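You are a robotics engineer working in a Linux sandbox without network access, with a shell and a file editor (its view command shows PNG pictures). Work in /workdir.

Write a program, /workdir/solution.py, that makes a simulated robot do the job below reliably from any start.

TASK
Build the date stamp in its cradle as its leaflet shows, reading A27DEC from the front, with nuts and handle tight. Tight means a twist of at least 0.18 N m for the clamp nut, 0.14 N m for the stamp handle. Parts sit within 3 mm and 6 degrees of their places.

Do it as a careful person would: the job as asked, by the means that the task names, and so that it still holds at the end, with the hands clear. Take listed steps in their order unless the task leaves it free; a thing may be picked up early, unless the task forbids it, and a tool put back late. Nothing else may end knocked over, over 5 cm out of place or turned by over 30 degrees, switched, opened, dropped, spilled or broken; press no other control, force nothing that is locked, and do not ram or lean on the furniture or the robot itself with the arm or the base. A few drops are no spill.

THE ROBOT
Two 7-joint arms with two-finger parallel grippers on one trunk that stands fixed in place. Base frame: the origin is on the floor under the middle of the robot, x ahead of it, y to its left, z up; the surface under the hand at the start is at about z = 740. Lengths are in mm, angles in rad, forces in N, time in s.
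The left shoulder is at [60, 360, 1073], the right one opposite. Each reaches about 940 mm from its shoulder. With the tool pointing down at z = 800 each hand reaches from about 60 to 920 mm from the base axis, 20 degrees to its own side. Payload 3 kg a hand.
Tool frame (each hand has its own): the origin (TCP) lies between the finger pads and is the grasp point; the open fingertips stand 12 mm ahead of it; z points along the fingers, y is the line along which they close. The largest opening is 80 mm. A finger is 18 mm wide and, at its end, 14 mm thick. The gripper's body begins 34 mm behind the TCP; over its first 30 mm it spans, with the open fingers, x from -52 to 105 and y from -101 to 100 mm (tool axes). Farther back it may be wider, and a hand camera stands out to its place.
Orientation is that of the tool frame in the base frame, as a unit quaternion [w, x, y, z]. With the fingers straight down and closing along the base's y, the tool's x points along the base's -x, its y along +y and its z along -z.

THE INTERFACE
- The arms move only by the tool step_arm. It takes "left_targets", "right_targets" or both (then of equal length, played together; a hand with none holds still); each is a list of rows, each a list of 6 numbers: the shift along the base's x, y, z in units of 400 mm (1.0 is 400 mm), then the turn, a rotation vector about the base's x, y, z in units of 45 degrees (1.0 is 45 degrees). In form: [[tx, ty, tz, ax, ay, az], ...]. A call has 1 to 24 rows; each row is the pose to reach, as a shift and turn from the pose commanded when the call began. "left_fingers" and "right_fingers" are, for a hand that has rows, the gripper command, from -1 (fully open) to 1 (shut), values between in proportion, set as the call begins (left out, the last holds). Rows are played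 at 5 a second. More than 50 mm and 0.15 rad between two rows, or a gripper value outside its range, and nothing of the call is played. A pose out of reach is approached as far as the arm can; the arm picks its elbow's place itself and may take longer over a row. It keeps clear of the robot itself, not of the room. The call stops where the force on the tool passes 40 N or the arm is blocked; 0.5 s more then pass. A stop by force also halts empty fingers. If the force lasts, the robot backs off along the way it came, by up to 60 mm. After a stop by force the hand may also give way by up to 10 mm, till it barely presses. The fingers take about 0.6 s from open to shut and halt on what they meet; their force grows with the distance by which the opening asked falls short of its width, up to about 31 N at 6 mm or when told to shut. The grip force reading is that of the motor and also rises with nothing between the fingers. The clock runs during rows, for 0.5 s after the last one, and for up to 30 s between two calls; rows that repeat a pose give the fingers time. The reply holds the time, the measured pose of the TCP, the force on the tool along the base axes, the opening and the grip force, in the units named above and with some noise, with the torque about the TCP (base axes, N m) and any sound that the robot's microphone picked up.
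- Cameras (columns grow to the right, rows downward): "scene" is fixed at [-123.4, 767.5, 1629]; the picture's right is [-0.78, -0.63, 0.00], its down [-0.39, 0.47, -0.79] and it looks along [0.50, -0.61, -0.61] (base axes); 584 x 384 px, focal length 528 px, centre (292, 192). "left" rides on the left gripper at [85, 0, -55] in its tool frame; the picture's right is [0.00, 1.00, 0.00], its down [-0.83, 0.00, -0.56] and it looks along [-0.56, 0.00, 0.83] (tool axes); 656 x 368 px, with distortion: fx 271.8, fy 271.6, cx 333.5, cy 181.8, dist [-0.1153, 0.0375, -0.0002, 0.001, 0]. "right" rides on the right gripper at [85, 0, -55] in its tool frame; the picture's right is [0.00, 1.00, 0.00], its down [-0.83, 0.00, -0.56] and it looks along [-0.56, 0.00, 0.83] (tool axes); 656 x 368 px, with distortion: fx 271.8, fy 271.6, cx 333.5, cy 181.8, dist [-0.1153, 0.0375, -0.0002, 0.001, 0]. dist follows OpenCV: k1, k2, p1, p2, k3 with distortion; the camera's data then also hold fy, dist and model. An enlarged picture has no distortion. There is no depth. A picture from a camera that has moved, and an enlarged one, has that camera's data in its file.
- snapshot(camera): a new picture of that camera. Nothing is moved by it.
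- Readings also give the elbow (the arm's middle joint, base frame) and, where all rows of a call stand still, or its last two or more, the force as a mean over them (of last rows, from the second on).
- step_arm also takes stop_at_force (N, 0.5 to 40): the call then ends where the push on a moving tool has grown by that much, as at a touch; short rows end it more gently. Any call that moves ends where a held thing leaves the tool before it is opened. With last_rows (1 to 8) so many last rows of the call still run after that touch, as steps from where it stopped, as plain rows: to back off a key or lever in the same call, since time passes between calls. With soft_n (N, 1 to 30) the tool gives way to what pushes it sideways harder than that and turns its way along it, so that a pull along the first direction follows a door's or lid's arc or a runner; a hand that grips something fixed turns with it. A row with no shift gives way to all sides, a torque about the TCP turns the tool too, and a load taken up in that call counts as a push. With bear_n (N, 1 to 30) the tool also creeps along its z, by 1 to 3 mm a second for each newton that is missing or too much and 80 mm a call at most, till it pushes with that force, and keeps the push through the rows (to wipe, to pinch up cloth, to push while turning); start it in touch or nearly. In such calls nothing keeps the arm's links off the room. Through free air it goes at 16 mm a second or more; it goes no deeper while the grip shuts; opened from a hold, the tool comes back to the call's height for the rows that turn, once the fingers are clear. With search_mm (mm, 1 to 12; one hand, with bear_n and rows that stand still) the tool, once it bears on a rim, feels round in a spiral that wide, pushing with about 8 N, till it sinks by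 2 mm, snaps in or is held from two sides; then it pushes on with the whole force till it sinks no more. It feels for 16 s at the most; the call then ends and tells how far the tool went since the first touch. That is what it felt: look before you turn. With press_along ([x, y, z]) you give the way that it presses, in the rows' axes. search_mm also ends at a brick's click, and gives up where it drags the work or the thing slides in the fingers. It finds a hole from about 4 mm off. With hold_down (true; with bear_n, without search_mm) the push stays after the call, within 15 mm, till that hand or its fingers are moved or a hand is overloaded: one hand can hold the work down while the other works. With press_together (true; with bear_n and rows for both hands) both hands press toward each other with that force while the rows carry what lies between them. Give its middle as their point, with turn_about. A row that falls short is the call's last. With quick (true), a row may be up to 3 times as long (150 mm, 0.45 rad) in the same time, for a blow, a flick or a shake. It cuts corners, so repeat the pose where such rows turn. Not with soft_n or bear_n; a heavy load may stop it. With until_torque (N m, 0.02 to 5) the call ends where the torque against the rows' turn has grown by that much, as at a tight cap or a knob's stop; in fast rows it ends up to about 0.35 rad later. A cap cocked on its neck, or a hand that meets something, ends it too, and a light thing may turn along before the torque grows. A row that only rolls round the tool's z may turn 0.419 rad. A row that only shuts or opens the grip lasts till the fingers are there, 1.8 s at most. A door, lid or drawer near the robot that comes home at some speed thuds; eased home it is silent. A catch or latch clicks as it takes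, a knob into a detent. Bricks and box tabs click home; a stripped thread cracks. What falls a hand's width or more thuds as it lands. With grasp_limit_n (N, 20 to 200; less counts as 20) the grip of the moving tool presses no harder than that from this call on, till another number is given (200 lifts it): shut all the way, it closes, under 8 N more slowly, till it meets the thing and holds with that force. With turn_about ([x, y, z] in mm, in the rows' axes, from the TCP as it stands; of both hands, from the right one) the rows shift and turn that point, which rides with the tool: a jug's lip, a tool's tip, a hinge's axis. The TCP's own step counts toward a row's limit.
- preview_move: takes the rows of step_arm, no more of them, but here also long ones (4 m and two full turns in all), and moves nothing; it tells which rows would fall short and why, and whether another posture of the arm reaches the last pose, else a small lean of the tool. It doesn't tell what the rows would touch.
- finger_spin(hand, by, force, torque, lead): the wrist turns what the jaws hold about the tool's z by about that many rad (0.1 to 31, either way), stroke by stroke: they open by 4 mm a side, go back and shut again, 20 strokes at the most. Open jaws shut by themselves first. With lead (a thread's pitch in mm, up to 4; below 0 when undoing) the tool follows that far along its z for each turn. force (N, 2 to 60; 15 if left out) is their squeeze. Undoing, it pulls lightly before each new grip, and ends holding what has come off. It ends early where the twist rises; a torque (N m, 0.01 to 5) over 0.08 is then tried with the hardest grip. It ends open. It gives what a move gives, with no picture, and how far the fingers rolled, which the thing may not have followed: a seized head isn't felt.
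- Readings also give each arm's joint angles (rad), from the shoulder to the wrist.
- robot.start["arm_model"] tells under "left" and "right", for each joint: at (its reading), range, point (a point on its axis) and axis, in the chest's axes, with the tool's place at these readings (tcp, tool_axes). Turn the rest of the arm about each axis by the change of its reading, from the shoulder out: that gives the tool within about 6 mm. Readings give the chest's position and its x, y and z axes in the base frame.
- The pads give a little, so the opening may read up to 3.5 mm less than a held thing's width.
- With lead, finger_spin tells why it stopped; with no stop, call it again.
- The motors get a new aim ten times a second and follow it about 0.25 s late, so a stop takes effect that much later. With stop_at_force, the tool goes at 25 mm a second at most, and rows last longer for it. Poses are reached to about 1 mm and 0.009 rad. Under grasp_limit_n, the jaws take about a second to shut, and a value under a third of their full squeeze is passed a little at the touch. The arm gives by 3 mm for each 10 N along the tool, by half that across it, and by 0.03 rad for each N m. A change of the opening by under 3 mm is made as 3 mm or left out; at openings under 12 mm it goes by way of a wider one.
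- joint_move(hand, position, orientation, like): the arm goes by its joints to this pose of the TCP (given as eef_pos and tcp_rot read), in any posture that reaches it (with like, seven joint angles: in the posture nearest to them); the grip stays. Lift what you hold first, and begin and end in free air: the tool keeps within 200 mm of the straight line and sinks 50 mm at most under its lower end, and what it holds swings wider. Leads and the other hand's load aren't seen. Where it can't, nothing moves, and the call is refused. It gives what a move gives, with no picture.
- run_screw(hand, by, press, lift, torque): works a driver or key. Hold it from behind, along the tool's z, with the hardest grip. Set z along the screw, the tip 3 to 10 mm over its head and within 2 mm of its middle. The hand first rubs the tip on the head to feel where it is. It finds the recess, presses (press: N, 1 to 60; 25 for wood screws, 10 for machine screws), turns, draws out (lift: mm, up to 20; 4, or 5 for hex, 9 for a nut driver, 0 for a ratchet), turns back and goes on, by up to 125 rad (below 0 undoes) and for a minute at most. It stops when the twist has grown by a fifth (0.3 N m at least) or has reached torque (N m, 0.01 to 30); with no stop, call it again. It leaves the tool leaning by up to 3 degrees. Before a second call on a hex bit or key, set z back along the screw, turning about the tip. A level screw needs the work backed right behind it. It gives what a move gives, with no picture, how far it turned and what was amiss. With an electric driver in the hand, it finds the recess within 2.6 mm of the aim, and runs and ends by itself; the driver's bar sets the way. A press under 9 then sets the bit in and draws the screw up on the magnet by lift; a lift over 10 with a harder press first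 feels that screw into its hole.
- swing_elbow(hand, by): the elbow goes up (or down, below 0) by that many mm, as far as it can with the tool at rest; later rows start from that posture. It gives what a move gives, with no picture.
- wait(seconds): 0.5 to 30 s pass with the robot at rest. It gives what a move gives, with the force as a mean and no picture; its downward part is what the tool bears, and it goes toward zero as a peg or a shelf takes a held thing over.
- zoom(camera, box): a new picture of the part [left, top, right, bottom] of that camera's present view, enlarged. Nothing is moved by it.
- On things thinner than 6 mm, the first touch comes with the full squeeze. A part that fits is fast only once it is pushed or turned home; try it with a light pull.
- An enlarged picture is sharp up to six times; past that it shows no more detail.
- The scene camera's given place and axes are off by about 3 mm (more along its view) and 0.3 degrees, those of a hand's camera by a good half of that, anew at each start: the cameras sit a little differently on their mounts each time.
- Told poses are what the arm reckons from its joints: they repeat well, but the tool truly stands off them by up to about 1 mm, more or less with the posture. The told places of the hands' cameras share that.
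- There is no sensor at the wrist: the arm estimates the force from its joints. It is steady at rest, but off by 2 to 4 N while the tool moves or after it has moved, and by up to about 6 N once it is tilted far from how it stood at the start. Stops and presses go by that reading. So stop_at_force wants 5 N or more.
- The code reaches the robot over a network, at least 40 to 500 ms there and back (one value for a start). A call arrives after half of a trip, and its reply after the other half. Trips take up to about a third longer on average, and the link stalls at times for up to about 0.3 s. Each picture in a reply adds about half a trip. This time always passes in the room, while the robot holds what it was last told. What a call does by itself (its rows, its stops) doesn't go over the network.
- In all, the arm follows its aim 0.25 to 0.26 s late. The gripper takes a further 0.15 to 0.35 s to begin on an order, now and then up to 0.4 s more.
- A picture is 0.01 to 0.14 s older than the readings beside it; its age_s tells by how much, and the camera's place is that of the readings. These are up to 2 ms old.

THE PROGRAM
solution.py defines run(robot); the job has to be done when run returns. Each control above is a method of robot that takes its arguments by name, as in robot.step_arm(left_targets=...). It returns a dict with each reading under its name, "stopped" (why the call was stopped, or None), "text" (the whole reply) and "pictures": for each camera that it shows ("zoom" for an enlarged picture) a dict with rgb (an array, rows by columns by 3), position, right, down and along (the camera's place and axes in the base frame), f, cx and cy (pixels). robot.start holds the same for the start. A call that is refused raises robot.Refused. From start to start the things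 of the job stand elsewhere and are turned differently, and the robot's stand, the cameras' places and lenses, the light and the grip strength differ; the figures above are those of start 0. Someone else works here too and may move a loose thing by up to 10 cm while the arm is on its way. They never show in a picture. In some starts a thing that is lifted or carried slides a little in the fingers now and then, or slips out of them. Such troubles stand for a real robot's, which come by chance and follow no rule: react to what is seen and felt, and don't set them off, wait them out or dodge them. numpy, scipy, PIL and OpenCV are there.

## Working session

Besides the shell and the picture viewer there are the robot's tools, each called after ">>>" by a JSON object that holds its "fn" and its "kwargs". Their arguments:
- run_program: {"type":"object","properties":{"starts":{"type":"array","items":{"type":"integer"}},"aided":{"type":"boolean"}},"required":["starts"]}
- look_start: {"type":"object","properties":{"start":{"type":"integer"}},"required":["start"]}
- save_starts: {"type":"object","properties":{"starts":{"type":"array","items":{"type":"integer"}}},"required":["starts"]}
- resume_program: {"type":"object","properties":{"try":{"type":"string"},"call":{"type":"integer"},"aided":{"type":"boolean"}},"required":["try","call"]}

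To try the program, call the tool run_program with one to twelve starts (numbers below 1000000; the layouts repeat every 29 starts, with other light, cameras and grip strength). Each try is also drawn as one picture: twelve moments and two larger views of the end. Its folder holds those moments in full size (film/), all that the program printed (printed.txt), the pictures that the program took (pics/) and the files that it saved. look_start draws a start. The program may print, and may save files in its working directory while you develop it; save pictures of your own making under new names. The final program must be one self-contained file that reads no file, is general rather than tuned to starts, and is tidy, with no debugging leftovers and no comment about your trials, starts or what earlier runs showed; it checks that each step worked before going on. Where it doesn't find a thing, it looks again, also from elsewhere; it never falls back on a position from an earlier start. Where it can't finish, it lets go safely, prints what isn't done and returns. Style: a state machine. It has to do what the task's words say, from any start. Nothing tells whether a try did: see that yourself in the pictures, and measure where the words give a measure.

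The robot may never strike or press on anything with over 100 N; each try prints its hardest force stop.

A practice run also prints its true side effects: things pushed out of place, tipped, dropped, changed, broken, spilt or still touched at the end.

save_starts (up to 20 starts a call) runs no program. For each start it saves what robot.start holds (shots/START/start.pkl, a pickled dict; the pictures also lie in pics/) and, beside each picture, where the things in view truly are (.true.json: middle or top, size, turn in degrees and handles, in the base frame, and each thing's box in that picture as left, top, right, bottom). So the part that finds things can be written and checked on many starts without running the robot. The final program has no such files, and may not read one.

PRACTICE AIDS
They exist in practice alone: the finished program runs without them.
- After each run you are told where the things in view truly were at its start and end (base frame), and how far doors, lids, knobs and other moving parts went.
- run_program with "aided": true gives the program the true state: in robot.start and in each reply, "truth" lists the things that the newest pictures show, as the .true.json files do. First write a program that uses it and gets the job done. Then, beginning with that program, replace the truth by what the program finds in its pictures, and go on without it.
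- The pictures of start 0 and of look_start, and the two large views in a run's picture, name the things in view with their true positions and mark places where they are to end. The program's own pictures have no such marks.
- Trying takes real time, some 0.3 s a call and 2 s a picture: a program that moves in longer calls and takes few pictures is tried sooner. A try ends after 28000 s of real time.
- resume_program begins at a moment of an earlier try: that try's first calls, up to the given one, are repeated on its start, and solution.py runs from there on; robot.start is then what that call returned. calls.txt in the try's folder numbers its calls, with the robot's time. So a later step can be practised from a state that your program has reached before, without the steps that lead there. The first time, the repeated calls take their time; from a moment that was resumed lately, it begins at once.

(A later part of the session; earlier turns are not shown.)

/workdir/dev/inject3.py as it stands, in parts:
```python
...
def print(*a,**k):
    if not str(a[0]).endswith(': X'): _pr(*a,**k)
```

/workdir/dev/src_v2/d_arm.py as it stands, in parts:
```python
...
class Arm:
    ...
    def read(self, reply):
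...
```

```bash
cd /workdir && grep -l ", 6, 'lean'" runs/*/* 2>/dev/null | head -20; ls runs/045_start134 | head -20; cat dev/dbg.py | head -80
```

```text
runs/021_start1/trace.txt
runs/028_start17/trace.txt
runs/028_start21/trace.txt
runs/028_start4/trace.txt
runs/028_start7/trace.txt
runs/031_start19/trace.txt
runs/031_start21/trace.txt
runs/031_start22/trace.txt
runs/031_start26/trace.txt
runs/031_start27/trace.txt
runs/031_start36/trace.txt
runs/033_start6/trace.txt
runs/033_start9/trace.txt
runs/034_start49/trace.txt
runs/034_start65/trace.txt
runs/038_start104/trace.txt
runs/038_start108/trace.txt
runs/039_start100/trace.txt
runs/039_start106/trace.txt
runs/039_start109/trace.txt
calls.txt
film
film.png
pics
printed.txt
solution.py
trace.txt
v001.pkl
v002.pkl
v003.pkl
v004.pkl
v005.pkl
v006.pkl
v007.pkl
v008.pkl
v009.pkl
v010.pkl
v011.pkl
v012.pkl
v013.pkl
import pickle,time as _t,traceback as _tb
np.set_printoptions(suppress=True,precision=2,linewidth=200)
_K=np.array([1,1,1,57.3,57.3,57.3]); _F=open('trace.txt','w'); _N=[0]; _CL=[0]; _J=[None]; _TR={}
def _log(*a): print(*a,file=_F,flush=True)
def _desc(T): return np.r_[T[:3,3],heading(T[:3,0])/DEG,np.arccos(np.clip(T[2,2],-1,1))/DEG].round(1)
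def _wrap(cls,name,after=None,before=None):
    f=getattr(cls,name)
    def g(self,*a,**k):
        b=before(self,*a,**k) if before else None
        r=f(self,*a,**k)
        if after: after(self,r,b,*a,**k)
        return r
    setattr(cls,name,g)
def _read(self,r,b,reply):
    _CL[0]=reply.get('clock',0)
    ex=[l for l in reply.get('text','').split('\n') if l and not l.startswith(('left','right','chest','clock')) and 'stop_at_force' not in l and 'push on the tool' not in l]
    ex=[l for l in ex if not l.startswith(('stops so far','hardest press')) and 'as much as was asked' not in l and not l.startswith('joint')]
    el=reply.get(self.side+'_elbow'); gf=reply.get(self.side+'_grasp_force'); self.gf=gf
    if el[1]<-410 or abs(self.joints[2])>.6: _log('      ELBOW',self.side,el,self.joints,self.tool[:3,3])
    if ex and _CL[0]>0: _log('      R',' | '.join(ex)[:260],'open',self.opening)
_wrap(Arm,'read',_read)
def _zoom(self,frame):
    r=self.robot.zoom(camera=self.side, box=[int(v) for v in frame]); picture=r['pictures']['zoom']; j=_J[0]
    _N[0]+=1
    pickle.dump(dict(side=self.side,c=picture,tool=self.tool,mount=self.mount,opening=self.opening,tint=self.table_tint,truth=r.get('truth'),table=j and j.world.table,
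        things=j and [(KINDS.index(t.kind),t.pose,t.glyph,t.fixed,t is j.part) for t in j.world.things]),open('v%03d.pkl'%_N[0],'wb'))
    return View(picture, self.tool @ self.mount, fingers_at(self.tool, self.opening))
Arm.zoom=_zoom
_fit=fit; _Q=[0]
def fit(shape,pose,views,free):
    p,s=_fit(shape,pose,views,free)
    if not _Q[0]: _log('    v%d'%_N[0],next((k.name for k in KINDS if k.shape is shape),'?'),step_between(pose,p)*_K,round(s,2))
    return p,s
def _q(self,*a,**k): _Q[0]+=1; return list(self.things)
def _study(self,r,b,*a):
    _Q[0]-=1
    for t in b:
        if t not in self.things: _log('    v%d gone'%_N[0],t.kind.name,t.glyph,_desc(t.pose))
    for t in self.things:
        if t not in b: _log('    v%d new'%_N[0],t.kind.name,t.glyph,_desc(t.pose),round(t.score,2))
_wrap(World,'study',_study,_q)
_wrap(World,'hunt',_study,_q)
def _loc(self,r,b,t,*a): _Q[0]-=1; _log('    v%d locate'%_N[0],r,t.kind.name,t.glyph,_desc(t.pose),round(t.score,2))
_wrap(World,'locate',_loc,_q)
_wrap(Planner,'carry',lambda s,c,b,*a,**k:_log('    plan',c and (c.arm.side,c.grip.width,'lean',round(norm(tilt_of(c.grip.pose))/DEG,1),str(c.grip.pose[:3,3]),'tilts',[round(norm(tilt_of(p@c.grip.pose))/DEG) for p in(c.start,c.end)],str(_desc(c.end)),bool(c.final)),'%.0fs'%(_t.process_time()-b)),lambda *a,**k:_t.process_time())
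_wrap(Job,'feel_to',lambda s,r,b,T:_log('    feel',step_between(T,s.arm.tool)*_K))
_wrap(Job,'seen_on',lambda s,r,b,seat,p:_log('    seat',seat.name,r,step_between(seat.pose,p.pose)[:3]))
_fh=fit_held
def fit_held(t,tool,v,w):
    _Q[0]+=1; p,s=_fh(t,tool,v,w); _Q[0]-=1
    _log('    v%d held'%_N[0],t.kind.name,step_between(np.eye(4),inverse(tool)@p@inverse(t.pose)@tool)*_K,round(s,2)); return p,s
_wrap(Arm,'set_fingers',lambda s,r,b,o:o==0 and _log('    shut',s.opening,s.gf))
def _state(name):
    f=getattr(Job,name)
    def g(self):
        _J[0]=self
        if name!='choose': _log('%.0f'%_CL[0],name.upper(),self.step.verb,self.step.seat.name,self.arm.side,self.step.tries)
        try: return f(self)
        except Setback as e: _log('  !!',e,'open',self.arm.opening,_desc(self.arm.tool)); raise
        except Exception: _log(_tb.format_exc()); raise
    setattr(Job,name,g)
for _s in State: _state(_s.name.lower())

def _fk(a,q):
    m=a.robot.start['arm_model'][a.side]; T=np.eye(4)
    for q0,p,ax,qi in zip(m['at'],m['point'],m['axis'],q): T=T@shift(p)@turn(np.multiply(ax,qi-q0))@shift(np.negative(p))
    return apply(T,m['tcp'])
def _dev(s,r,q0,*a):
    j=_J[0]
    if j and j.grip:
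        A,B,M=_fk(s,q0),_fk(s,s.joints),_fk(s,(q0+s.joints)/2); d=M-(A+B)/2; u=unit(B-A); d=d-u*(d@u)*(norm(B-A)>8)
        if norm(d)>3: _log('      DEV',d,round(norm(B-A)),s.joints-q0)
_wrap(Arm,'by_joints',_dev,lambda s,*a:s.joints.copy())
_wrap(Planner,'low_way',lambda s,w,b,*a:_log('    way','NOWAY' if w is None else w[:,2,3].round()))
```

```bash
cd /workdir && python3 - <<'E'
import glob,re,collections
res=[]
for f in sorted(glob.glob('runs/*/trace.txt')):
    L=open(f).read().split('\n')
    last=None
    for i,l in enumerate(L):
        if l.strip().startswith('plan'): last=l
        if l.strip().startswith('shut') and last and ", 6, 'lean'" in last:
            res.append((f[5:-10],l.strip(),last.strip()[:110])); last=None
for r in res: print(*r)
E
```

```text
028_start17 shut 6.5 41.6 plan ('right', 6, 'lean', np.float64(0.0), '[ 0.   0.  20.5]', 'tilts', [16, 0], '[ 672. -372.  740.   45.    
028_start7 shut 6.8 24.9 plan ('right', 6, 'lean', np.float64(0.0), '[ 0.   0.  20.5]', 'tilts', [28, 0], '[685.8 -75.3 789.  -89.9   0
031_start19 shut 6.7 26.7 plan ('right', 6, 'lean', np.float64(0.0), '[ 0.   0.  20.5]', 'tilts', [1, 0], '[735.3 -25.1 788.6 -89.8   0.
031_start21 shut 6.5 34.3 plan ('right', 6, 'lean', np.float64(0.0), '[ 0.   0.  20.5]', 'tilts', [11, 0], '[ 768. -240.  740.  -90.    
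031_start22 shut 6.6 31.0 plan ('right', 6, 'lean', np.float64(0.0), '[ 0.   0.  20.5]', 'tilts', [24, 0], '[586.  -25.  788.8 -89.9   0
031_start26 shut 6.6 30.6 plan ('right', 6, 'lean', np.float64(0.0), '[ 0.   0.  20.5]', 'tilts', [21, 0], '[685.6 -23.5 788.5 -89.9   0
031_start27 shut 6.5 37.1 plan ('right', 6, 'lean', np.float64(0.0), '[ 0.   0.  20.5]', 'tilts', [0, 0], '[734.9 -75.9 788.6 -89.9   0.
031_start36 shut 6.2 32.8 plan ('right', 6, 'lean', np.float64(0.0), '[ 0.   0.  22.5]', 'tilts', [28, 0], '[685.4 -75.8 788.5  89.9   0
034_start49 shut 6.5 34.1 plan ('right', 6, 'lean', np.float64(0.0), '[ 0.   0.  20.5]', 'tilts', [0, 0], '[685.5 -75.2 788.3 -89.9   0.
034_start65 shut 6.7 31.9 plan ('right', 6, 'lean', np.float64(0.0), '[ 0.   0.  20.5]', 'tilts', [28, 0], '[685.4 -76.4 788.7 -90.2   0
038_start104 shut 6.5 41.9 plan ('right', 6, 'lean', np.float64(0.0), '[ 0.   0.  20.5]', 'tilts', [16, 0], '[ 732. -420.  740.    0.    
038_start108 shut 6.7 24.0 plan ('right', 6, 'lean', np.float64(0.0), '[ 0.   0.  20.5]', 'tilts', [11, 0], '[ 768. -240.  740.  -90.    
039_start100 shut 6.5 38.3 plan ('right', 6, 'lean', np.float64(0.0), '[ 0.   0.  20.5]', 'tilts', [0, 0], '[686.1 -75.4 788.8 -90.    0.
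039_start106 shut 6.5 29.4 plan ('right', 6, 'lean', np.float64(0.0), '[ 0.   0.  20.5]', 'tilts', [2, 0], '[735.2 -24.5 789.1 -89.9   0.
039_start109 shut 6.7 24.1 plan ('right', 6, 'lean', np.float64(0.0), '[ 0.   0.  20.5]', 'tilts', [24, 0], '[585.3 -25.8 789.1 -90.    0
039_start113 shut 6.5 37.4 plan ('right', 6, 'lean', np.float64(0.0), '[ 0.   0.  20.5]', 'tilts', [21, 0], '[686.4 -25.9 789.2 -90.2   0
040_start97 shut 6.6 33.0 plan ('right', 6, 'lean', np.float64(0.0), '[ 0.   0.  20.5]', 'tilts', [9, 0], '[ 636. -240.  740.    0.    0
040_start97 shut 6.6 32.1 plan ('right', 6, 'lean', np.float64(0.0), '[ 0.   0.  20.5]', 'tilts', [0, 0], '[635.4 -75.  787.7 -90.1   0.
043_start142 shut 6.7 25.0 plan ('right', 6, 'lean', np.float64(0.0), '[ 0.   0.  20.5]', 'tilts', [21, 0], '[685.2 -24.9 787.8 -89.9   0
043_start143 shut 6.4 40.3 plan ('right', 6, 'lean', np.float64(0.0), '[ 0.   0.  20.5]', 'tilts', [0, 0], '[735.7 -75.9 789.1 -90.    0.
045_start134 shut 0.0 23.9 plan ('right', 6, 'lean', np.float64(0.0), '[ 0.   0.  20.5]', 'tilts', [3, 0], '[635.4 -75.1 788.5  89.9   0.
045_start134 shut 0.0 21.9 plan ('left', 6, 'lean', np.float64(0.0), '[ 0.   0.  20.5]', 'tilts', [3, 0], '[635.4 -75.1 788.5 -90.1   0. 
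045_start134 shut 0.0 23.9 plan ('right', 6, 'lean', np.float64(0.0), '[ 0.   0.  20.5]', 'tilts', [3, 0], '[635.4 -75.1 788.5 -90.1   0.
045_start134 shut 0.0 24.0 plan ('left', 6, 'lean', np.float64(0.0), '[ 0.   0.  20.5]', 'tilts', [3, 0], '[635.4 -75.1 788.5 -90.1   0. 
045_start134 shut 0.0 24.2 plan ('right', 6, 'lean', np.float64(0.0), '[ 0.   0.  20.5]', 'tilts', [3, 0], '[635.4 -75.1 788.5 -90.1   0.
045_start134 shut 0.0 23.9 plan ('right', 6, 'lean', np.float64(0.0), '[ 0.   0.  20.5]', 'tilts', [3, 0], '[635.4 -75.1 788.5 -90.1   0.
045_start135 shut 6.6 36.9 plan ('right', 6, 'lean', np.float64(0.0), '[ 0.   0.  20.5]', 'tilts', [2, 0], '[735.3 -25.  788.8 -90.1   0.
045_start138 shut 6.7 23.8 plan ('right', 6, 'lean', np.float64(0.0), '[ 0.   0.  20.5]', 'tilts', [24, 0], '[585.2 -25.1 788.4 -89.9   0
```

```bash
cd /workdir && grep -n "clear cover" runs/045_start134/trace.txt | head -3; awk '/clear cover/{f=1} f' runs/045_start134/trace.txt | cut -c1-190 | grep -v "feel\|ELBOW" | head -150; cat runs/045_start134/printed.txt | tail -30
```

```text
426:1305 INSPECT fit clear cover left 0.5
429:1320 PICK fit clear cover left 0.5
436:1337 RECOVER fit clear cover left 1.5
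1305 INSPECT fit clear cover left 0.5
    v161 locate True cover None [499.9 -81.2 741.3  42.5   0.3] 0.57
    plan ('left', 36, 'lean', np.float64(0.0), '[ 0.  0. 13.]', 'tilts', [0, 0], '[635.4 -75.1 788.5 -90.1   0. ]', True) 0s
1320 PICK fit clear cover left 0.5
    v162 cover [-0.56 -0.25 -0.16 -0.13  0.03  0.06] 0.73
    shut 35.5 30.8
      R stopped in row 5 (left hand): the held thing left the tool; the commanded pose is now the measured one open 0.0
  !! stopped in row 5 (left hand): the held thing left the tool; the commanded pose is now the measured one open 0.0 [498.7 -81.1 793.7  42.2 179.5]
1337 RECOVER fit clear cover left 1.5
1341 SEARCH fit clear cover left 2.0
    v165 new cover None [496.7 -78.6 742.1  43.5   1.4] 0.54
1374 INSPECT fit clear cover right 2.5
    v169 locate True cover None [496.5 -78.6 741.1  43.3   0.2] 0.55
    plan ('left', 36, 'lean', np.float64(0.0), '[ 0.  0. 13.]', 'tilts', [0, 0], '[635.4 -75.1 788.5 -90.1   0. ]', True) 0s
1393 PICK fit clear cover right 2.5
    v170 cover [-0.31 -0.13 -0.06 -0.14  0.14  0.2 ] 0.75
    shut 35.0 30.8
    v171 held cover [0.36 0.04 0.17 0.   0.01 0.2 ] 0.63
1420 CARRY fit clear cover left 2.5
    plan ('left', 36, 'lean', np.float64(0.0), '[ 0.36 -0.04 13.17]', 'tilts', [0, 0], '[635.4 -75.1 788.5 -90.1   0. ]', True) 0s
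    way [794. 793. 825. 837.]
      DEV [-1.02 -3.88 -1.03] 71 [-0.15  0.16  0.13 -0.33 -0.12  0.17  0.3 ]
    v172 held cover [ 0.01  0.    4.18  0.    0.   -0.  ] 0.47
1427 CARRY fit clear cover left 3.0
    plan ('left', 36, 'lean', np.float64(0.0), '[ 0.37 -0.04 17.35]', 'tilts', [0, 0], '[635.4 -75.1 788.5 -90.1   0. ]', True) 0s
    way [833. 837.]
      R stopped (left hand): the held thing left the tool; the commanded pose is now the measured one open 0.0
  !! stopped (left hand): the held thing left the tool; the commanded pose is now the measured one open 0.0 [634.9 -75.6 836.8  89.8 179.7]
1429 RECOVER fit clear cover left 4.0
1434 SEARCH fit clear cover left 4.5
    v175 new cover None [634.6 -71.8 789.1  90.1   2. ] 0.56
1463 INSPECT fit clear cover right 5.0
    v179 locate True cover None [637.5 -72.  788.3  90.   21.6] 0.58
    plan ('right', 36, 'lean', np.float64(0.0), '[ 0.  0. 13.]', 'tilts', [22, 0], '[635.4 -75.1 788.5  89.9   0. ]', True) 0s
1484 PICK fit clear cover right 5.0
    v180 cover [-0.37 -0.03 -2.8   0.15  1.62 -0.07] 0.51
    shut 34.8 31.0
      R stopped in row 5 (right hand): the held thing left the tool; the commanded pose is now the measured one open 25.0
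  !! stopped in row 5 (right hand): the held thing left the tool; the commanded pose is now the measured one open 25.0 [642.6 -72.3 836.7 -90.1 156.7]
1506 RECOVER fit clear cover right 6.0
1510 SEARCH fit clear cover right 6.5
    v183 new cover None [572.3 -71.8 751.5  84.8   6.9] 0.56
1539 INSPECT fit clear cover left 7.0
    v187 locate True cover None [570.5 -72.1 751.   84.7   3.3] 0.51
    plan ('right', 6, 'lean', np.float64(0.0), '[ 0.   0.  20.5]', 'tilts', [3, 0], '[635.4 -75.1 788.5  89.9   0. ]', True) 0s
1581 PICK fit clear cover right 7.0
    v188 cover [-0.29  0.16 -0.72  0.23  0.66 -0.19] 0.53
    shut 0.0 23.9
  !! the fingers did not close on the part as they should open 0.0 [570.9 -72.5 770.9 174.6 176.9]
1601 RECOVER fit clear cover right 8.0
1606 SEARCH fit clear cover right 8.5
    v191 new cover None [570.6 -72.6 750.6  84.6   3.3] 0.51
1642 INSPECT fit clear cover right 9.0
    v195 locate True cover None [570.3 -72.1 750.7  84.6   3.1] 0.59
    plan ('left', 6, 'lean', np.float64(0.0), '[ 0.   0.  20.5]', 'tilts', [3, 0], '[635.4 -75.1 788.5 -90.1   0. ]', True) 0s
1666 PICK fit clear cover right 9.0
    v196 cover [ 0.72 -0.07 -0.47  0.05  0.22 -0.01] 0.51
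    shut 0.0 21.9
  !! the fingers did not close on the part as they should open 0.0 [570.5 -72.3 770.4 174.6 177. ]
1693 RECOVER fit clear cover left 10.0
1697 SEARCH fit clear cover left 10.5
    v199 new cover None [570.4 -72.  751.   84.6   3.1] 0.54
1721 INSPECT fit clear cover left 11.0
    v203 locate True cover None [570.1 -72.7 750.5  84.6   3.1] 0.5
    plan ('right', 6, 'lean', np.float64(0.0), '[ 0.   0.  20.5]', 'tilts', [3, 0], '[635.4 -75.1 788.5 -90.1   0. ]', True) 0s
1745 PICK fit clear cover left 11.0
    v204 cover [ 0.3   0.3  -0.09 -0.08 -0.76 -0.12] 0.53
    shut 0.0 23.9
  !! the fingers did not close on the part as they should open 0.0 [569.9 -73.5 771.1 174.6 176.2]
1772 RECOVER fit clear cover right 12.0
1776 SEARCH fit clear cover right 12.5
    v207 new cover None [570.4 -72.3 750.5  84.6   3.6] 0.52
1803 INSPECT fit clear cover right 13.0
    v211 locate True cover None [570.4 -72.1 750.9  84.7   3.4] 0.53
    plan ('left', 6, 'lean', np.float64(0.0), '[ 0.   0.  20.5]', 'tilts', [3, 0], '[635.4 -75.1 788.5 -90.1   0. ]', True) 0s
1838 PICK fit clear cover left 13.0
    v212 cover [ 0.09 -0.6  -0.67  0.07  0.18 -0.05] 0.56
    shut 0.0 24.0
  !! the fingers did not close on the part as they should open 0.0 [569.3 -73.8 770.5  84.7 176.7]
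1852 RECOVER fit clear cover left 14.0
1856 SEARCH fit clear cover left 14.5
    v215 new cover None [571.2 -72.9 750.1  84.6   4. ] 0.48
1878 INSPECT fit clear cover left 15.0
    v219 locate True cover None [570.5 -72.4 750.4  84.6   3.2] 0.53
    plan ('right', 6, 'lean', np.float64(0.0), '[ 0.   0.  20.5]', 'tilts', [3, 0], '[635.4 -75.1 788.5 -90.1   0. ]', True) 0s
1906 PICK fit clear cover right 15.0
    v220 cover [-0.    0.14 -0.27  0.05  0.12  0.01] 0.53
    shut 0.0 24.2
  !! the fingers did not close on the part as they should open 0.0 [570.2 -73.5 771.  174.5 176.8]
1921 RECOVER fit clear cover right 16.0
1925 SEARCH fit clear cover right 16.5
    v223 new cover None [570.1 -71.9 750.3  84.5   3.3] 0.48
1950 INSPECT fit clear cover right 17.0
    v227 locate True cover None [570.2 -71.7 750.5  84.6   3.3] 0.52
    plan ('right', 6, 'lean', np.float64(0.0), '[ 0.   0.  20.5]', 'tilts', [3, 0], '[635.4 -75.1 788.5 -90.1   0. ]', True) 0s
1973 PICK fit clear cover right 17.0
    v228 cover [ 0.29 -0.56 -0.42 -0.06  0.12 -0.01] 0.53
    shut 0.0 23.9
  !! the fingers did not close on the part as they should open 0.0 [570.3 -73.4 770.6 174.2 176.8]
1996 RECOVER fit clear cover right 18.0
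2000 SEARCH fit clear cover right 18.5
    v231 new cover None [570.3 -72.  750.5  84.6   3.2] 0.53
2035 INSPECT fit clear cover left 19.0
    v235 locate True cover None [570.5 -72.4 751.3  84.6   3.5] 0.48
    plan ('left', 36, 'lean', np.float64(0.0), '[ 0.  0. 13.]', 'tilts', [3, 0], '[635.4 -75.1 788.5 -90.1   0. ]', True) 0s
2062 PICK fit clear cover left 19.0
    v236 cover [ 0.   -0.39 -0.5  -0.01  0.16  0.07] 0.6
    shut 35.0 30.9
    v237 held cover [ 0.46 -0.02  0.68  0.    0.06 -0.12] 0.46
2082 CARRY fit clear cover left 19.0
    plan ('left', 36, 'lean', np.float64(0.1), '[ 0.46  0.01 13.68]', 'tilts', [3, 0], '[635.4 -75.1 788.5 -90.1   0. ]', True) 0s
    way [807. 825. 839.]
    v238 held cover [-0.    0.    0.26  0.    0.   -0.  ] 0.53
  !! forced
2088 GIVE_UP fit clear cover left 20.0
    plan ('left', 36, 'lean', np.float64(0.1), '[ 0.46  0.01 13.95]', 'tilts', [0, 0], '[756. 192. 740.  45.   0.]', False) 0s
    way [839. 836. 827. 801. 794. 794. 794.]
      R stopped (left hand): the held thing left the tool; the commanded pose is now the measured one open 0.0
  !! stopped (left hand): the held thing left the tool; the commanded pose is now the measured one open 0.0 [ 732.6  191.4  794.1 -160.5  179.7]
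2099 RELEASE fit clear cover left 21.0
2099 FINISH fit clear cover left 21.0
fit the type A: stopped (left hand): the held thing left the tool; the commanded pose is now the measured one
fit the type 2: stopped (left hand): the held thing left the tool; the commanded pose is now the measured one
fit the clear cover: stopped in row 5 (left hand): the held thing left the tool; the commanded pose is now the measured one
fit the clear cover: stopped (left hand): the held thing left the tool; the commanded pose is now the measured one
fit the clear cover: stopped in row 5 (right hand): the held thing left the tool; the commanded pose is now the measured one
fit the clear cover: the fingers did not close on the part as they should
fit the clear cover: the fingers did not close on the part as they should
fit the clear cover: the fingers did not close on the part as they should
fit the clear cover: the fingers did not close on the part as they should
fit the clear cover: the fingers did not close on the part as they should
fit the clear cover: the fingers did not close on the part as they should
fit the clear cover: stopped (left hand): the held thing left the tool; the commanded pose is now the measured one
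Not done: fit the clear cover, fit the right clamp nut, run down the right clamp nut, fit the left clamp nut, run down the left clamp nut, tighten the left clamp nut, tighten the right clamp nut, fit the stamp handle, run down the stamp handle, tighten the stamp handle.
```

```bash
cd /workdir && cat dev/sv.py; python3 dev/sv.py 045_start134 187 188 195 237 2>&1 | tail -3
```

```text
# show saved views with the things drawn: sv.py run n1 n2 ...  (suffix r: raw)
exec(open('/workdir/dev/env.py').read())
def ld(run,n):
    d=glob.glob('/workdir/runs/%s*'%run)[0] if not glob.glob('/workdir/runs/%s'%run) else '/workdir/runs/'+run
    return pickle.load(open('%s/v%03d.pkl'%(d,n),'rb'))
if __name__=='__main__':
    ims=[]
    for a in sys.argv[2:]:
        e=ld(sys.argv[1],int(a.rstrip('rp'))); v=V(e)
        it=[] if a.endswith('r') else [(KINDS[k].shape,p) for k,p,g,f,isp in e['things'] if (isp or not a.endswith('p')) and k>0]
        ims.append(draw(v,it,1))
    mont(ims,2 if len(ims)>1 else 1)
```

```bash
cd /workdir && python3 dev/sv.py 045_start134 187r 188r 195r 237r 2>&1 | tail -3
```

```text
(no output)
```

View /workdir/dev/m.png

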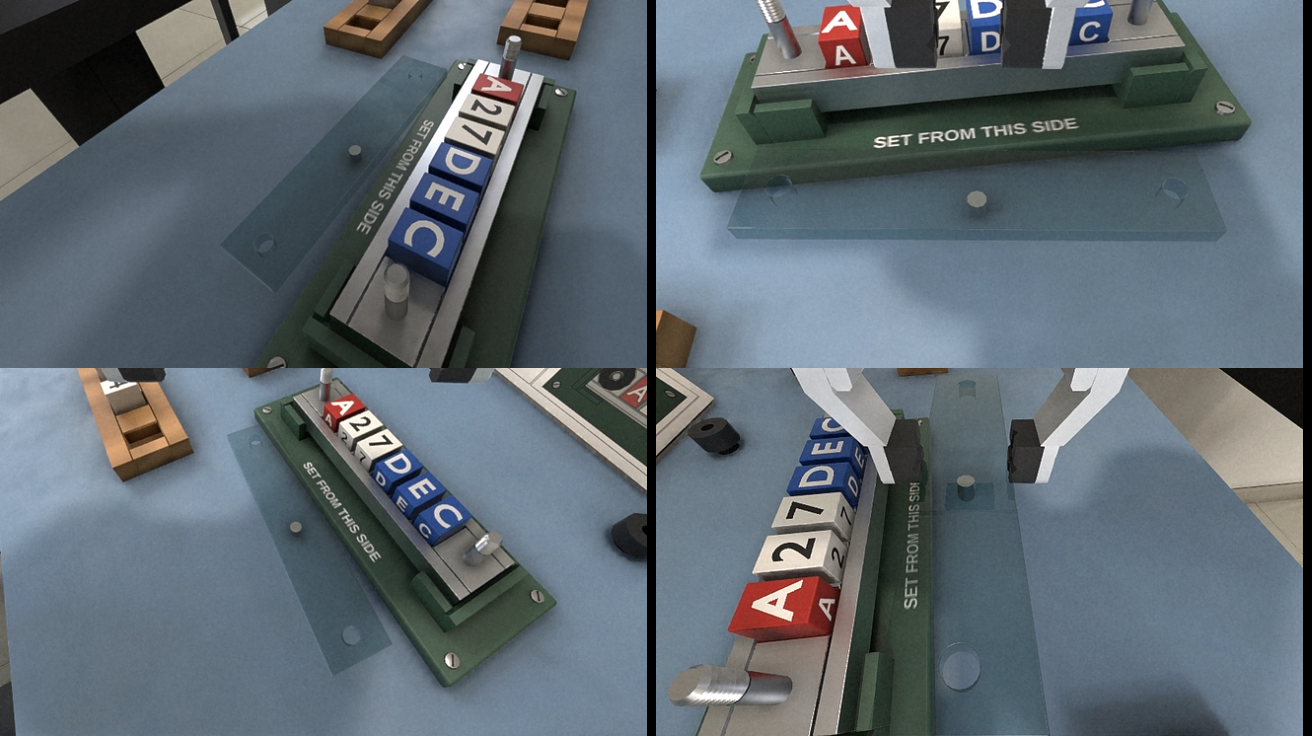

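```bash
cd /workdir && cat src/e_world.py
```

```text
# ---------------------------------------------------------------------------
# What lies on the table, and how it is found in pictures
# ---------------------------------------------------------------------------

class Kind:
    """A sort of thing: its shape, how many there are and the ways that it can lie."""

    def __init__(self, name, shape, colour, count=1, tips=(), symmetry=2):
        self.name, self.shape, self.colour = name, shape, colour
        self.count, self.symmetry = count, symmetry
        self.rests = [self.laid(turn(tip * DEG)) for tip in (np.zeros(3), *tips)]
        self.solid = np.vstack([points for points, paint in shape.pieces if paint != 'vague'])
        self.centre = (self.solid.min(0) + self.solid.max(0)) / 2
        self.radius = norm(self.solid - self.centre, axis=1).max()

    def laid(self, lying):
        """The pose in which it touches z = 0 in some attitude, its middle over the origin."""
        centre = apply(lying, Z * self.shape.middle[2])
        return shift(*-centre[:2], -apply(lying, self.shape.corners)[:, 2].min()) @ lying

    def attitudes(self):
        """Every way that it can lie, at every yaw that looks different."""
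        for rest in self.rests:
            span = 2 * np.pi / (self.symmetry if abs(rest[2, 2]) > 0.99 else 1)
            count = int(span * min(self.radius, 80) / 5) + 1
            for yaw in np.linspace(0, span, count, endpoint=False):
                yield turn(Z * yaw) @ rest


LEAFLET_KIND = Kind('leaflet', LEAFLET, 'print', symmetry=1)
CRADLE_KIND = Kind('cradle', CRADLE, 'green')
FRAME_KIND = Kind('frame', FRAME, 'white', tips=[90 * X])
COVER_KIND = Kind('cover', COVER, 'clear')
NUT_KIND = Kind('nut', NUT, 'black', 2, [50 * Y, 90 * Y, 180 * Y], symmetry=12)
HANDLE_KIND = Kind('handle', HANDLE, 'red', 1, [83.7 * Y, 180 * Y], symmetry=12)
TYPE_KINDS = {colour: Kind('type', shape, colour, sum(c == colour for c, _ in GLYPHS.values()),
                           [90 * Y, 90 * X, 180 * Y]) for colour, shape in TYPES.items()}
PART_KINDS = [FRAME_KIND, HANDLE_KIND, *TYPE_KINDS.values(), NUT_KIND, COVER_KIND]
KINDS = [LEAFLET_KIND, CRADLE_KIND, *[Kind('holder', shape, 'wood') for shape in HOLDERS],
         Kind('rest', REST, 'wood'), *PART_KINDS]


class Thing:
    def __init__(self, kind, pose, score=0.0):
        self.kind, self.shape, self.pose, self.score = kind, kind.shape, pose, score
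        self.glyph, self.legibility = None, 0.0
        self.fixed = kind in (LEAFLET_KIND, CRADLE_KIND)
        self.may_lean = kind is COVER_KIND
        self.stuck = False   # no way to take it was found at the last look

    @property
    def centre(self):
        return apply(self.pose, self.kind.centre)

    @property
    def corners(self):
        return apply(self.pose, self.shape.corners)

    def surroundings(self, margin):
        return apply(self.pose, self.shape.bounds(margin))

    def settle(self, eye):
        """Slide it along the line of sight onto the table, if it is nearly there."""
        gap = self.corners[:, 2].min() - TABLE_Z
        if gap < 3.5:
            sight = eye - self.centre
            self.pose = shift(-gap / sight[2] * sight) @ self.pose

    def coverage(self, view, paint):
        """How much of its silhouette shows its colour."""
        own = self.shape.colours[view.draw(self.shape, self.pose)] == self.kind.colour
        return paint[self.kind.colour][own].sum() / max(own.sum(), 1)

    def read_glyph(self, view):
        """Read a type's character, and turn its pose so that the character is upright."""
        xs, ys = np.linspace(-6.75, 6.75, 28), np.linspace(9.75, -9.75, 40)
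        flat = np.dstack(np.meshgrid(xs, ys, [0]))
        poses = (self.pose, self.pose @ turn(Z * np.pi))
        faces = ((shift(0, 0, TYPE_HEIGHT), 1.0), (shift(0, -12, 24.7) @ turn(X * np.pi / 2), 0.64))
        self.glyph, self.legibility = None, 0.0
        for pose, (face, size) in itertools.product(poses, faces):
            face = pose @ face
            if unit(view.eye - face[:3, 3]) @ face[:3, 2] < 0.2:
                continue
            patch = sample(view.light, view.project(apply(face, flat * size))).sum(2)
            patch = -patch if self.kind.colour == 'white' else patch
            for glyph, picture in GLYPH_PICTURES.items():
                match = cv2.matchTemplate(patch, picture[2:-2, 1:-1], cv2.TM_CCOEFF_NORMED).max()
                if GLYPHS[glyph][0] == self.kind.colour and match > max(self.legibility, 0.6):
                    self.glyph, self.legibility, self.pose = glyph, float(match), pose
        if self.pose[2, 2] < 0.5:   # on a lying type, the character is seen too slantwise to trust
            self.glyph = None


def table_tint(views):
    """The table's colour in one camera's views: the commonest among the bluer ones."""
    tints = np.vstack([view.tints[::6, ::6].reshape(-1, 3) for view in views])
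    tint = np.median(tints[tints[:, 0] < np.percentile(tints[:, 0], 35)], axis=0)
    for _ in range(3):
        tint = np.median(tints[norm(tints[:, :2] - tint[:2], axis=1) < 0.1], axis=0)
    return tint


def leaflet_place(cells, bare):
    """Where on a map of the bare table the leaflet, facing the robot, leaves its footprint."""
    row, column = np.array(bare.shape) // 2
    around = cells[row - 70:row + 71, column - 70:column + 71] - cells[row, column]
    found = []
    for yaw in np.arange(-150, -29, 1.5) * DEG:
        along, back, _ = np.moveaxis(apply(turn(-Z * yaw), around), -1, 0)
        outside = np.maximum(abs(along) - LEAFLET.corners[:, 0].max(), -back)
        under, rim = (outside < 0) & (back < 60), (abs(outside - 15) < 15) & (back < 30)
        template = rim / rim.sum() - under / under.sum()
        _, score, _, at = cv2.minMaxLoc(cv2.filter2D(np.float32(bare), -1, template))
        found.append((score, shift(cells[at[::-1]]) @ turn(Z * yaw)))
    return max(found, key=lambda one: one[0])[1]


def proposals(kind, view, paint, spot, reach, floor):
    """Poses on a floor near a spot, each with how well it covers its colours; best first."""
    pitch = 1 + kind.radius / 40
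    margin, half = int(reach / pitch), int((1.15 * kind.radius + 18) / pitch)
    height = view.eye[2] - spot[2]
    above = Camera(shift(view.eye) @ DOWN, height / pitch, (0, 0), (2 * half + 1,) * 2)
    above.centre = half - above.project(spot)
    window = Camera(above.pose, above.f, above.centre + margin, above.size + 2 * margin)
    uv = view.project(window.on_level(window.grid(), spot[2]))
    colours = [colour for colour in paint if colour in kind.shape.colours]
    evidence = np.dstack([sample(paint[colour], uv, cv2.BORDER_CONSTANT) for colour in colours])
    owns = kind.shape.colours[:, None] == np.array(colours)
    found = []
    for lying in kind.attitudes():
        centre = apply(lying, kind.centre)
        level = floor + centre[2]
        pose = shift(above.on_level((half, half), level) - centre) @ lying
        drawn = above.draw(kind.shape, pose)
        inner = np.float32(owns[drawn])
        rim = cv2.dilate(inner.max(2), np.ones((7, 7))) * (drawn < 0)
        template = inner / max(inner.sum(), 1) - 0.6 * rim[..., None] / max(rim.sum(), 1)
        _, score, _, at = cv2.minMaxLoc(cv2.matchTemplate(evidence, template, cv2.TM_CCORR))
        found.append((score, shift(window.on_level(np.add(at, half), level) - centre) @ lying))
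    return sorted(found, key=lambda proposal: -proposal[0])


def likely_poses(kind, view, paint, spot, reach, floor=TABLE_Z):
    """The few clearly different poses that a patch of colour suggests."""
    found = proposals(kind, view, paint, spot, reach, floor)
    least = max(0.25 if kind is COVER_KIND else 0.42, found[0][0] - 0.12)
    if found[0][0] <= least:
        return []
    poses = [next(pose for _, pose in found if pose[2, 2] > 0.99)]
    for score, pose in found:
        if score > least and all(norm(turn_between(pose, other)) > 0.5 for other in poses):
            poses.append(pose)
    return poses[:6]


def bare_share(thing, views):
    """How much of an opaque thing's silhouettes shows bare table."""
    bare = [view.paint['table'][view.draw(thing.shape, thing.pose) >= 0] for view in views]
    return 0 if thing.kind is COVER_KIND else np.concatenate(bare + [[0]]).mean()


def best_fit(kind, guesses, views):
    """The thing that the views bear out best, starting from rough poses."""
    things = []
    for guess in guesses:
        slack = 1.2 + kind.radius / 40
        sight = np.r_[unit(views[0].eye - apply(guess, kind.centre)), 0, 0, 0]
        free = np.vstack([freedom((slack, slack, 0), (0, 0, 2 + 70 / kind.radius)), 3 * sight])
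        starts = [guess]
        if kind is COVER_KIND:
            free = np.vstack([free, 6 * sight, freedom((0, 0, 0), (8, 4, 0), guess)])
            starts = [moved(guess, 8 * sight) @ turn(X * roll * DEG) for roll in (0, -20, 20)]
            starts += [moved(guess, 16 * sight) @ turn(Y * pitch * DEG) for pitch in (-12, 12)]
            if len(views) > 1:
                starts += [moved(guess, 6 * sight) @ turn(X * roll * DEG) for roll in (-90, 90)]
        elif len(views) > 1:
            lever = -guess[:3, :3] @ kind.centre
            free = np.vstack([free, 4 * sight, freedom((0, 0, 0), (7, 7, 4), lever=lever)])
        for start in starts:
            thing = Thing(kind, *fit(kind.shape, start, views, free))
            if kind.name == 'type':
                thing.read_glyph(views[0])
            things.append(thing)
    return max(things, key=merit, default=None)


def fit_held(thing, tool, view, wariness):
    """Pose and support of a thing in the fingers.

    It may have sunk under its weight; any other move has to fit better by more than wariness.
    """
    pose, score = fit(thing.shape, thing.pose, [view], freedom((0, 0, 2.5)))
    found = [(score + wariness - 0.01, pose, score)]
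    for angle, play in ((0, 1), (0, 5), (-14, 5), (14, 5), (-28, 5), (28, 5)):
        start = tool @ turn(Y * angle * DEG) @ inverse(tool) @ thing.pose
        free = freedom((play, 0.4, play), np.multiply(play, (0.2, 1.5, 0.4)), tool,
                       start[:3, 3] - tool[:3, 3])
        pose, score = fit(thing.shape, start, [view], free)
        doubt = 0.01 * play + 0.1 * norm(turn_between(thing.pose, pose))
        found.append((score - doubt, pose, score))
    return max(found, key=lambda one: one[0])[1:]


def merit(thing):
    sunk = max(0, TABLE_Z - 2.5 - thing.corners[:, 2].min())
    return thing.score + 0.25 * thing.legibility + 0.07 * max(thing.pose[2, 2], 0) - 0.04 * sunk


class World:
    def __init__(self):
        self.things = []
        self.table = None
        self.mirages = []   # places at which a nearer look did not bear a find out

    def all_of(self, kind):
        return [thing for thing in self.things if thing.kind is kind]

    def map_table(self, views):
        """Find the table's edges from where its colour shows, and the leaflet from where not."""
        xs, ys = np.arange(200, 1200, 4), np.arange(-800, 800, 4)
        cells = np.dstack(np.meshgrid(xs, ys, [TABLE_Z]))
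        bare = np.max([sample(view.paint['table'], view.project(cells), cv2.BORDER_CONSTANT)
                       for view in views], axis=0)
        spans = [line[filled > 0.35 * filled.max()] for line, filled in
                 ((xs, bare.sum(0)), (ys, bare.sum(1)))]
        self.table = np.transpose([(span[0], span[-1]) for span in spans])
        guess = leaflet_place(cells, np.maximum(bare, self.inland(cells) < 0))
        pose, score = fit(LEAFLET, guess, views, freedom((3, 5, 0), (0, 0, 0.8)))
        if score > 0.3:
            self.things.append(Thing(LEAFLET_KIND, pose, score))

    def inland(self, points):
        """How far points lie inside the table's edge."""
        return np.minimum(points[..., :2] - self.table[0], self.table[1] - points[..., :2]).min(-1)

    def among(self, view, thing):
        """The view with everything opaque but this thing in the way."""
        return view.behind((other.shape, other.pose) for other in self.things
                           if other is not thing and other.kind is not COVER_KIND)

    def is_gone(self, thing, view):
        """Whether a view has a thing's place in plain sight, and its colour is not there."""
        if thing.fixed or thing.kind is COVER_KIND:
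            return False
        if not self.among(view, thing).shows(apply(thing.pose, thing.shape.bounds(-2)), 12).all():
            return False
        return thing.coverage(view, view.paint) < 0.4

    def forget_gone(self, views):
        self.things = [thing for thing in self.things
                       if not any(self.is_gone(thing, view) for view in views)]

    def study(self, views):
        """Forget what has gone from its place, and look on the table for whatever is missing."""
        self.forget_gone(views)
        if len(self.things) == sum(kind.count for kind in KINDS):
            return
        paints = [self.unexplained(view) for view in views]
        for kind in KINDS:
            if len(self.all_of(kind)) == kind.count:
                continue
            found = [(thing, view, paint, thing.coverage(view, paint))
                     for view, paint in zip(views, paints)
                     for thing in self.candidates(kind, view, paint)
                     if bare_share(thing, views) < 0.6]
            found.sort(key=lambda one: -merit(one[0]) - 0.7 * one[3])
            for thing, view, paint, coverage in found:
                known = self.all_of(kind)
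                if (len(known) < kind.count and thing.coverage(view, paint) > 0.7 * coverage
                        and all(norm(thing.centre - other.centre) > 15 for other in known)):
                    thing.settle(view.eye)
                    self.things.append(thing)
                    self.explain(thing, views, paints)

    def hunt(self, views):
        """Look for missing parts in views of one place; they may lie or lean on other things."""
        self.forget_gone(views)
        frame = next(iter(self.all_of(FRAME_KIND)), None)
        paints = [self.unexplained(view, frame) for view in views]
        clear = [self.among(view, None) for view in views]
        for kind in PART_KINDS:
            if len(self.all_of(kind)) == kind.count:
                continue
            found = [best_fit(kind, [thing.pose], clear[k:] + clear[:k])
                     for k, (view, paint) in enumerate(zip(views, paints))
                     for floor in TABLE_Z + np.arange(0, 61, 12)
                     for thing in self.candidates(kind, view, paint, floor)]
            if frame and kind.name == 'type':   # in a slot it shows little but its character
                sunk = [best_fit(kind, [frame.pose @ shift(slot)], clear) for slot in SLOTS]
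                found += [thing for thing in sunk if thing.glyph]
            found = [thing for thing in found if self.has_room(thing)]
            worths = [self.credit(thing, clear, paints) for thing in found]
            if max(worths, default=0) > (0.55 if kind is COVER_KIND else 0.78):
                self.things.append(found[np.argmax(worths)])
                self.things[-1].may_lean = True

    def has_room(self, thing):
        points = apply(thing.pose, np.vstack([thing.shape.points, thing.kind.centre]))
        return all(other.shape.clearance(apply(inverse(other.pose), points)).min() > -4.5
                   and norm(other.centre - thing.centre) > 12 * (other.kind is thing.kind)
                   for other in self.things)

    def credit(self, thing, views, paints):
        """How far to believe a find, by its edges and its colour in the views that show it."""
        shares = [thing.coverage(view, paint) for view, paint in zip(views, paints)
                  if view.shows(thing.corners).mean() > 0.4]
        doubts = sum(norm(thing.centre - place) < 12 for place in self.mirages)
        return merit(thing) + 0.5 * np.mean(shares or [0]) - 0.15 * doubts

    def locate(self, thing, wide, closer):
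        """Measure a thing afresh from nearby, however it may lie; False if it isn't there."""
        kind, floor = thing.kind, thing.corners[:, 2].min()
        if floor <= TABLE_Z + 10 or kind is COVER_KIND:
            floor = TABLE_Z
        guesses = likely_poses(kind, wide, self.unexplained(wide, thing), thing.centre, 15, floor)
        found = best_fit(kind, [thing.pose] + guesses, [self.among(view, thing) for view in closer])
        if found.score < (0.5 if thing.may_lean and kind is not COVER_KIND else 0.35):
            self.mirages.append(thing.centre)
            return False
        thing.pose, thing.score, thing.glyph = found.pose, found.score, found.glyph
        return True

    def unexplained(self, view, but=None):
        """A view's colour masks without the room, the fingers and the known things but one."""
        inland = self.inland(view.on_level(view.grid()[::4, ::4], TABLE_Z))
        inland = cv2.resize(np.float32(inland), tuple(view.size))
        free = np.all([view.draw(*blocker) < 0 for blocker in view.blockers], axis=0)
        paint = {colour: mask * (free & (inland > 2)) for colour, mask in view.paint.items()}
        for thing in self.things:
            if thing is not but:
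                self.explain(thing, [view], [paint])
        return paint

    @staticmethod
    def explain(thing, views, paints):
        """Rub out of the masks what a known thing accounts for."""
        for view, paint in zip(views, paints):
            covered = cv2.dilate(np.uint8(view.draw(thing.shape, thing.pose) >= 0), np.ones((5, 5)))
            bears_others = thing.kind.colour in ('wood', 'green', 'clear')
            for colour in [thing.kind.colour] if bears_others else paint:
                paint[colour][covered > 0] = 0

    def bears(self, spot, reach):
        """Whether the table or some thing is near enough under a spot to hold a part there."""
        return spot[2] < TABLE_Z + reach or any(
            thing.shape.clearance(apply(inverse(thing.pose), spot[None]))[0] < reach
            for thing in self.things)

    def candidates(self, kind, view, paint, floor=TABLE_Z):
        """Things of a kind, lying at some height, that the patches of its colour may be."""
        scale = view.scale(view.on_level(view.size / 2, TABLE_Z))
        width = int(scale * np.clip(kind.radius / 4, 12, 40))
        patches = cv2.blur(np.float32(paint[kind.colour]), (width, width))
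        for _ in range(kind.count + 4):
            _, fill, _, at = cv2.minMaxLoc(patches)
            if fill < 0.4:
                return
            spot = view.on_level(at, floor + 15)
            cv2.circle(patches, at, int(0.8 * kind.radius * view.scale(spot)), 0, -1)
            if not self.bears(spot, 22):
                continue
            poses = likely_poses(kind, view, paint, spot, 0.9 * kind.radius, floor)
            guesses = [pose for pose in poses if view.shows(apply(pose, kind.solid)).mean() > 0.8]
            thing = best_fit(kind, guesses, [self.among(view, None)])
            if thing and thing.score > 0.3:
                patches[view.draw(thing.shape, thing.pose) >= 0] = 0
                yield thing
```

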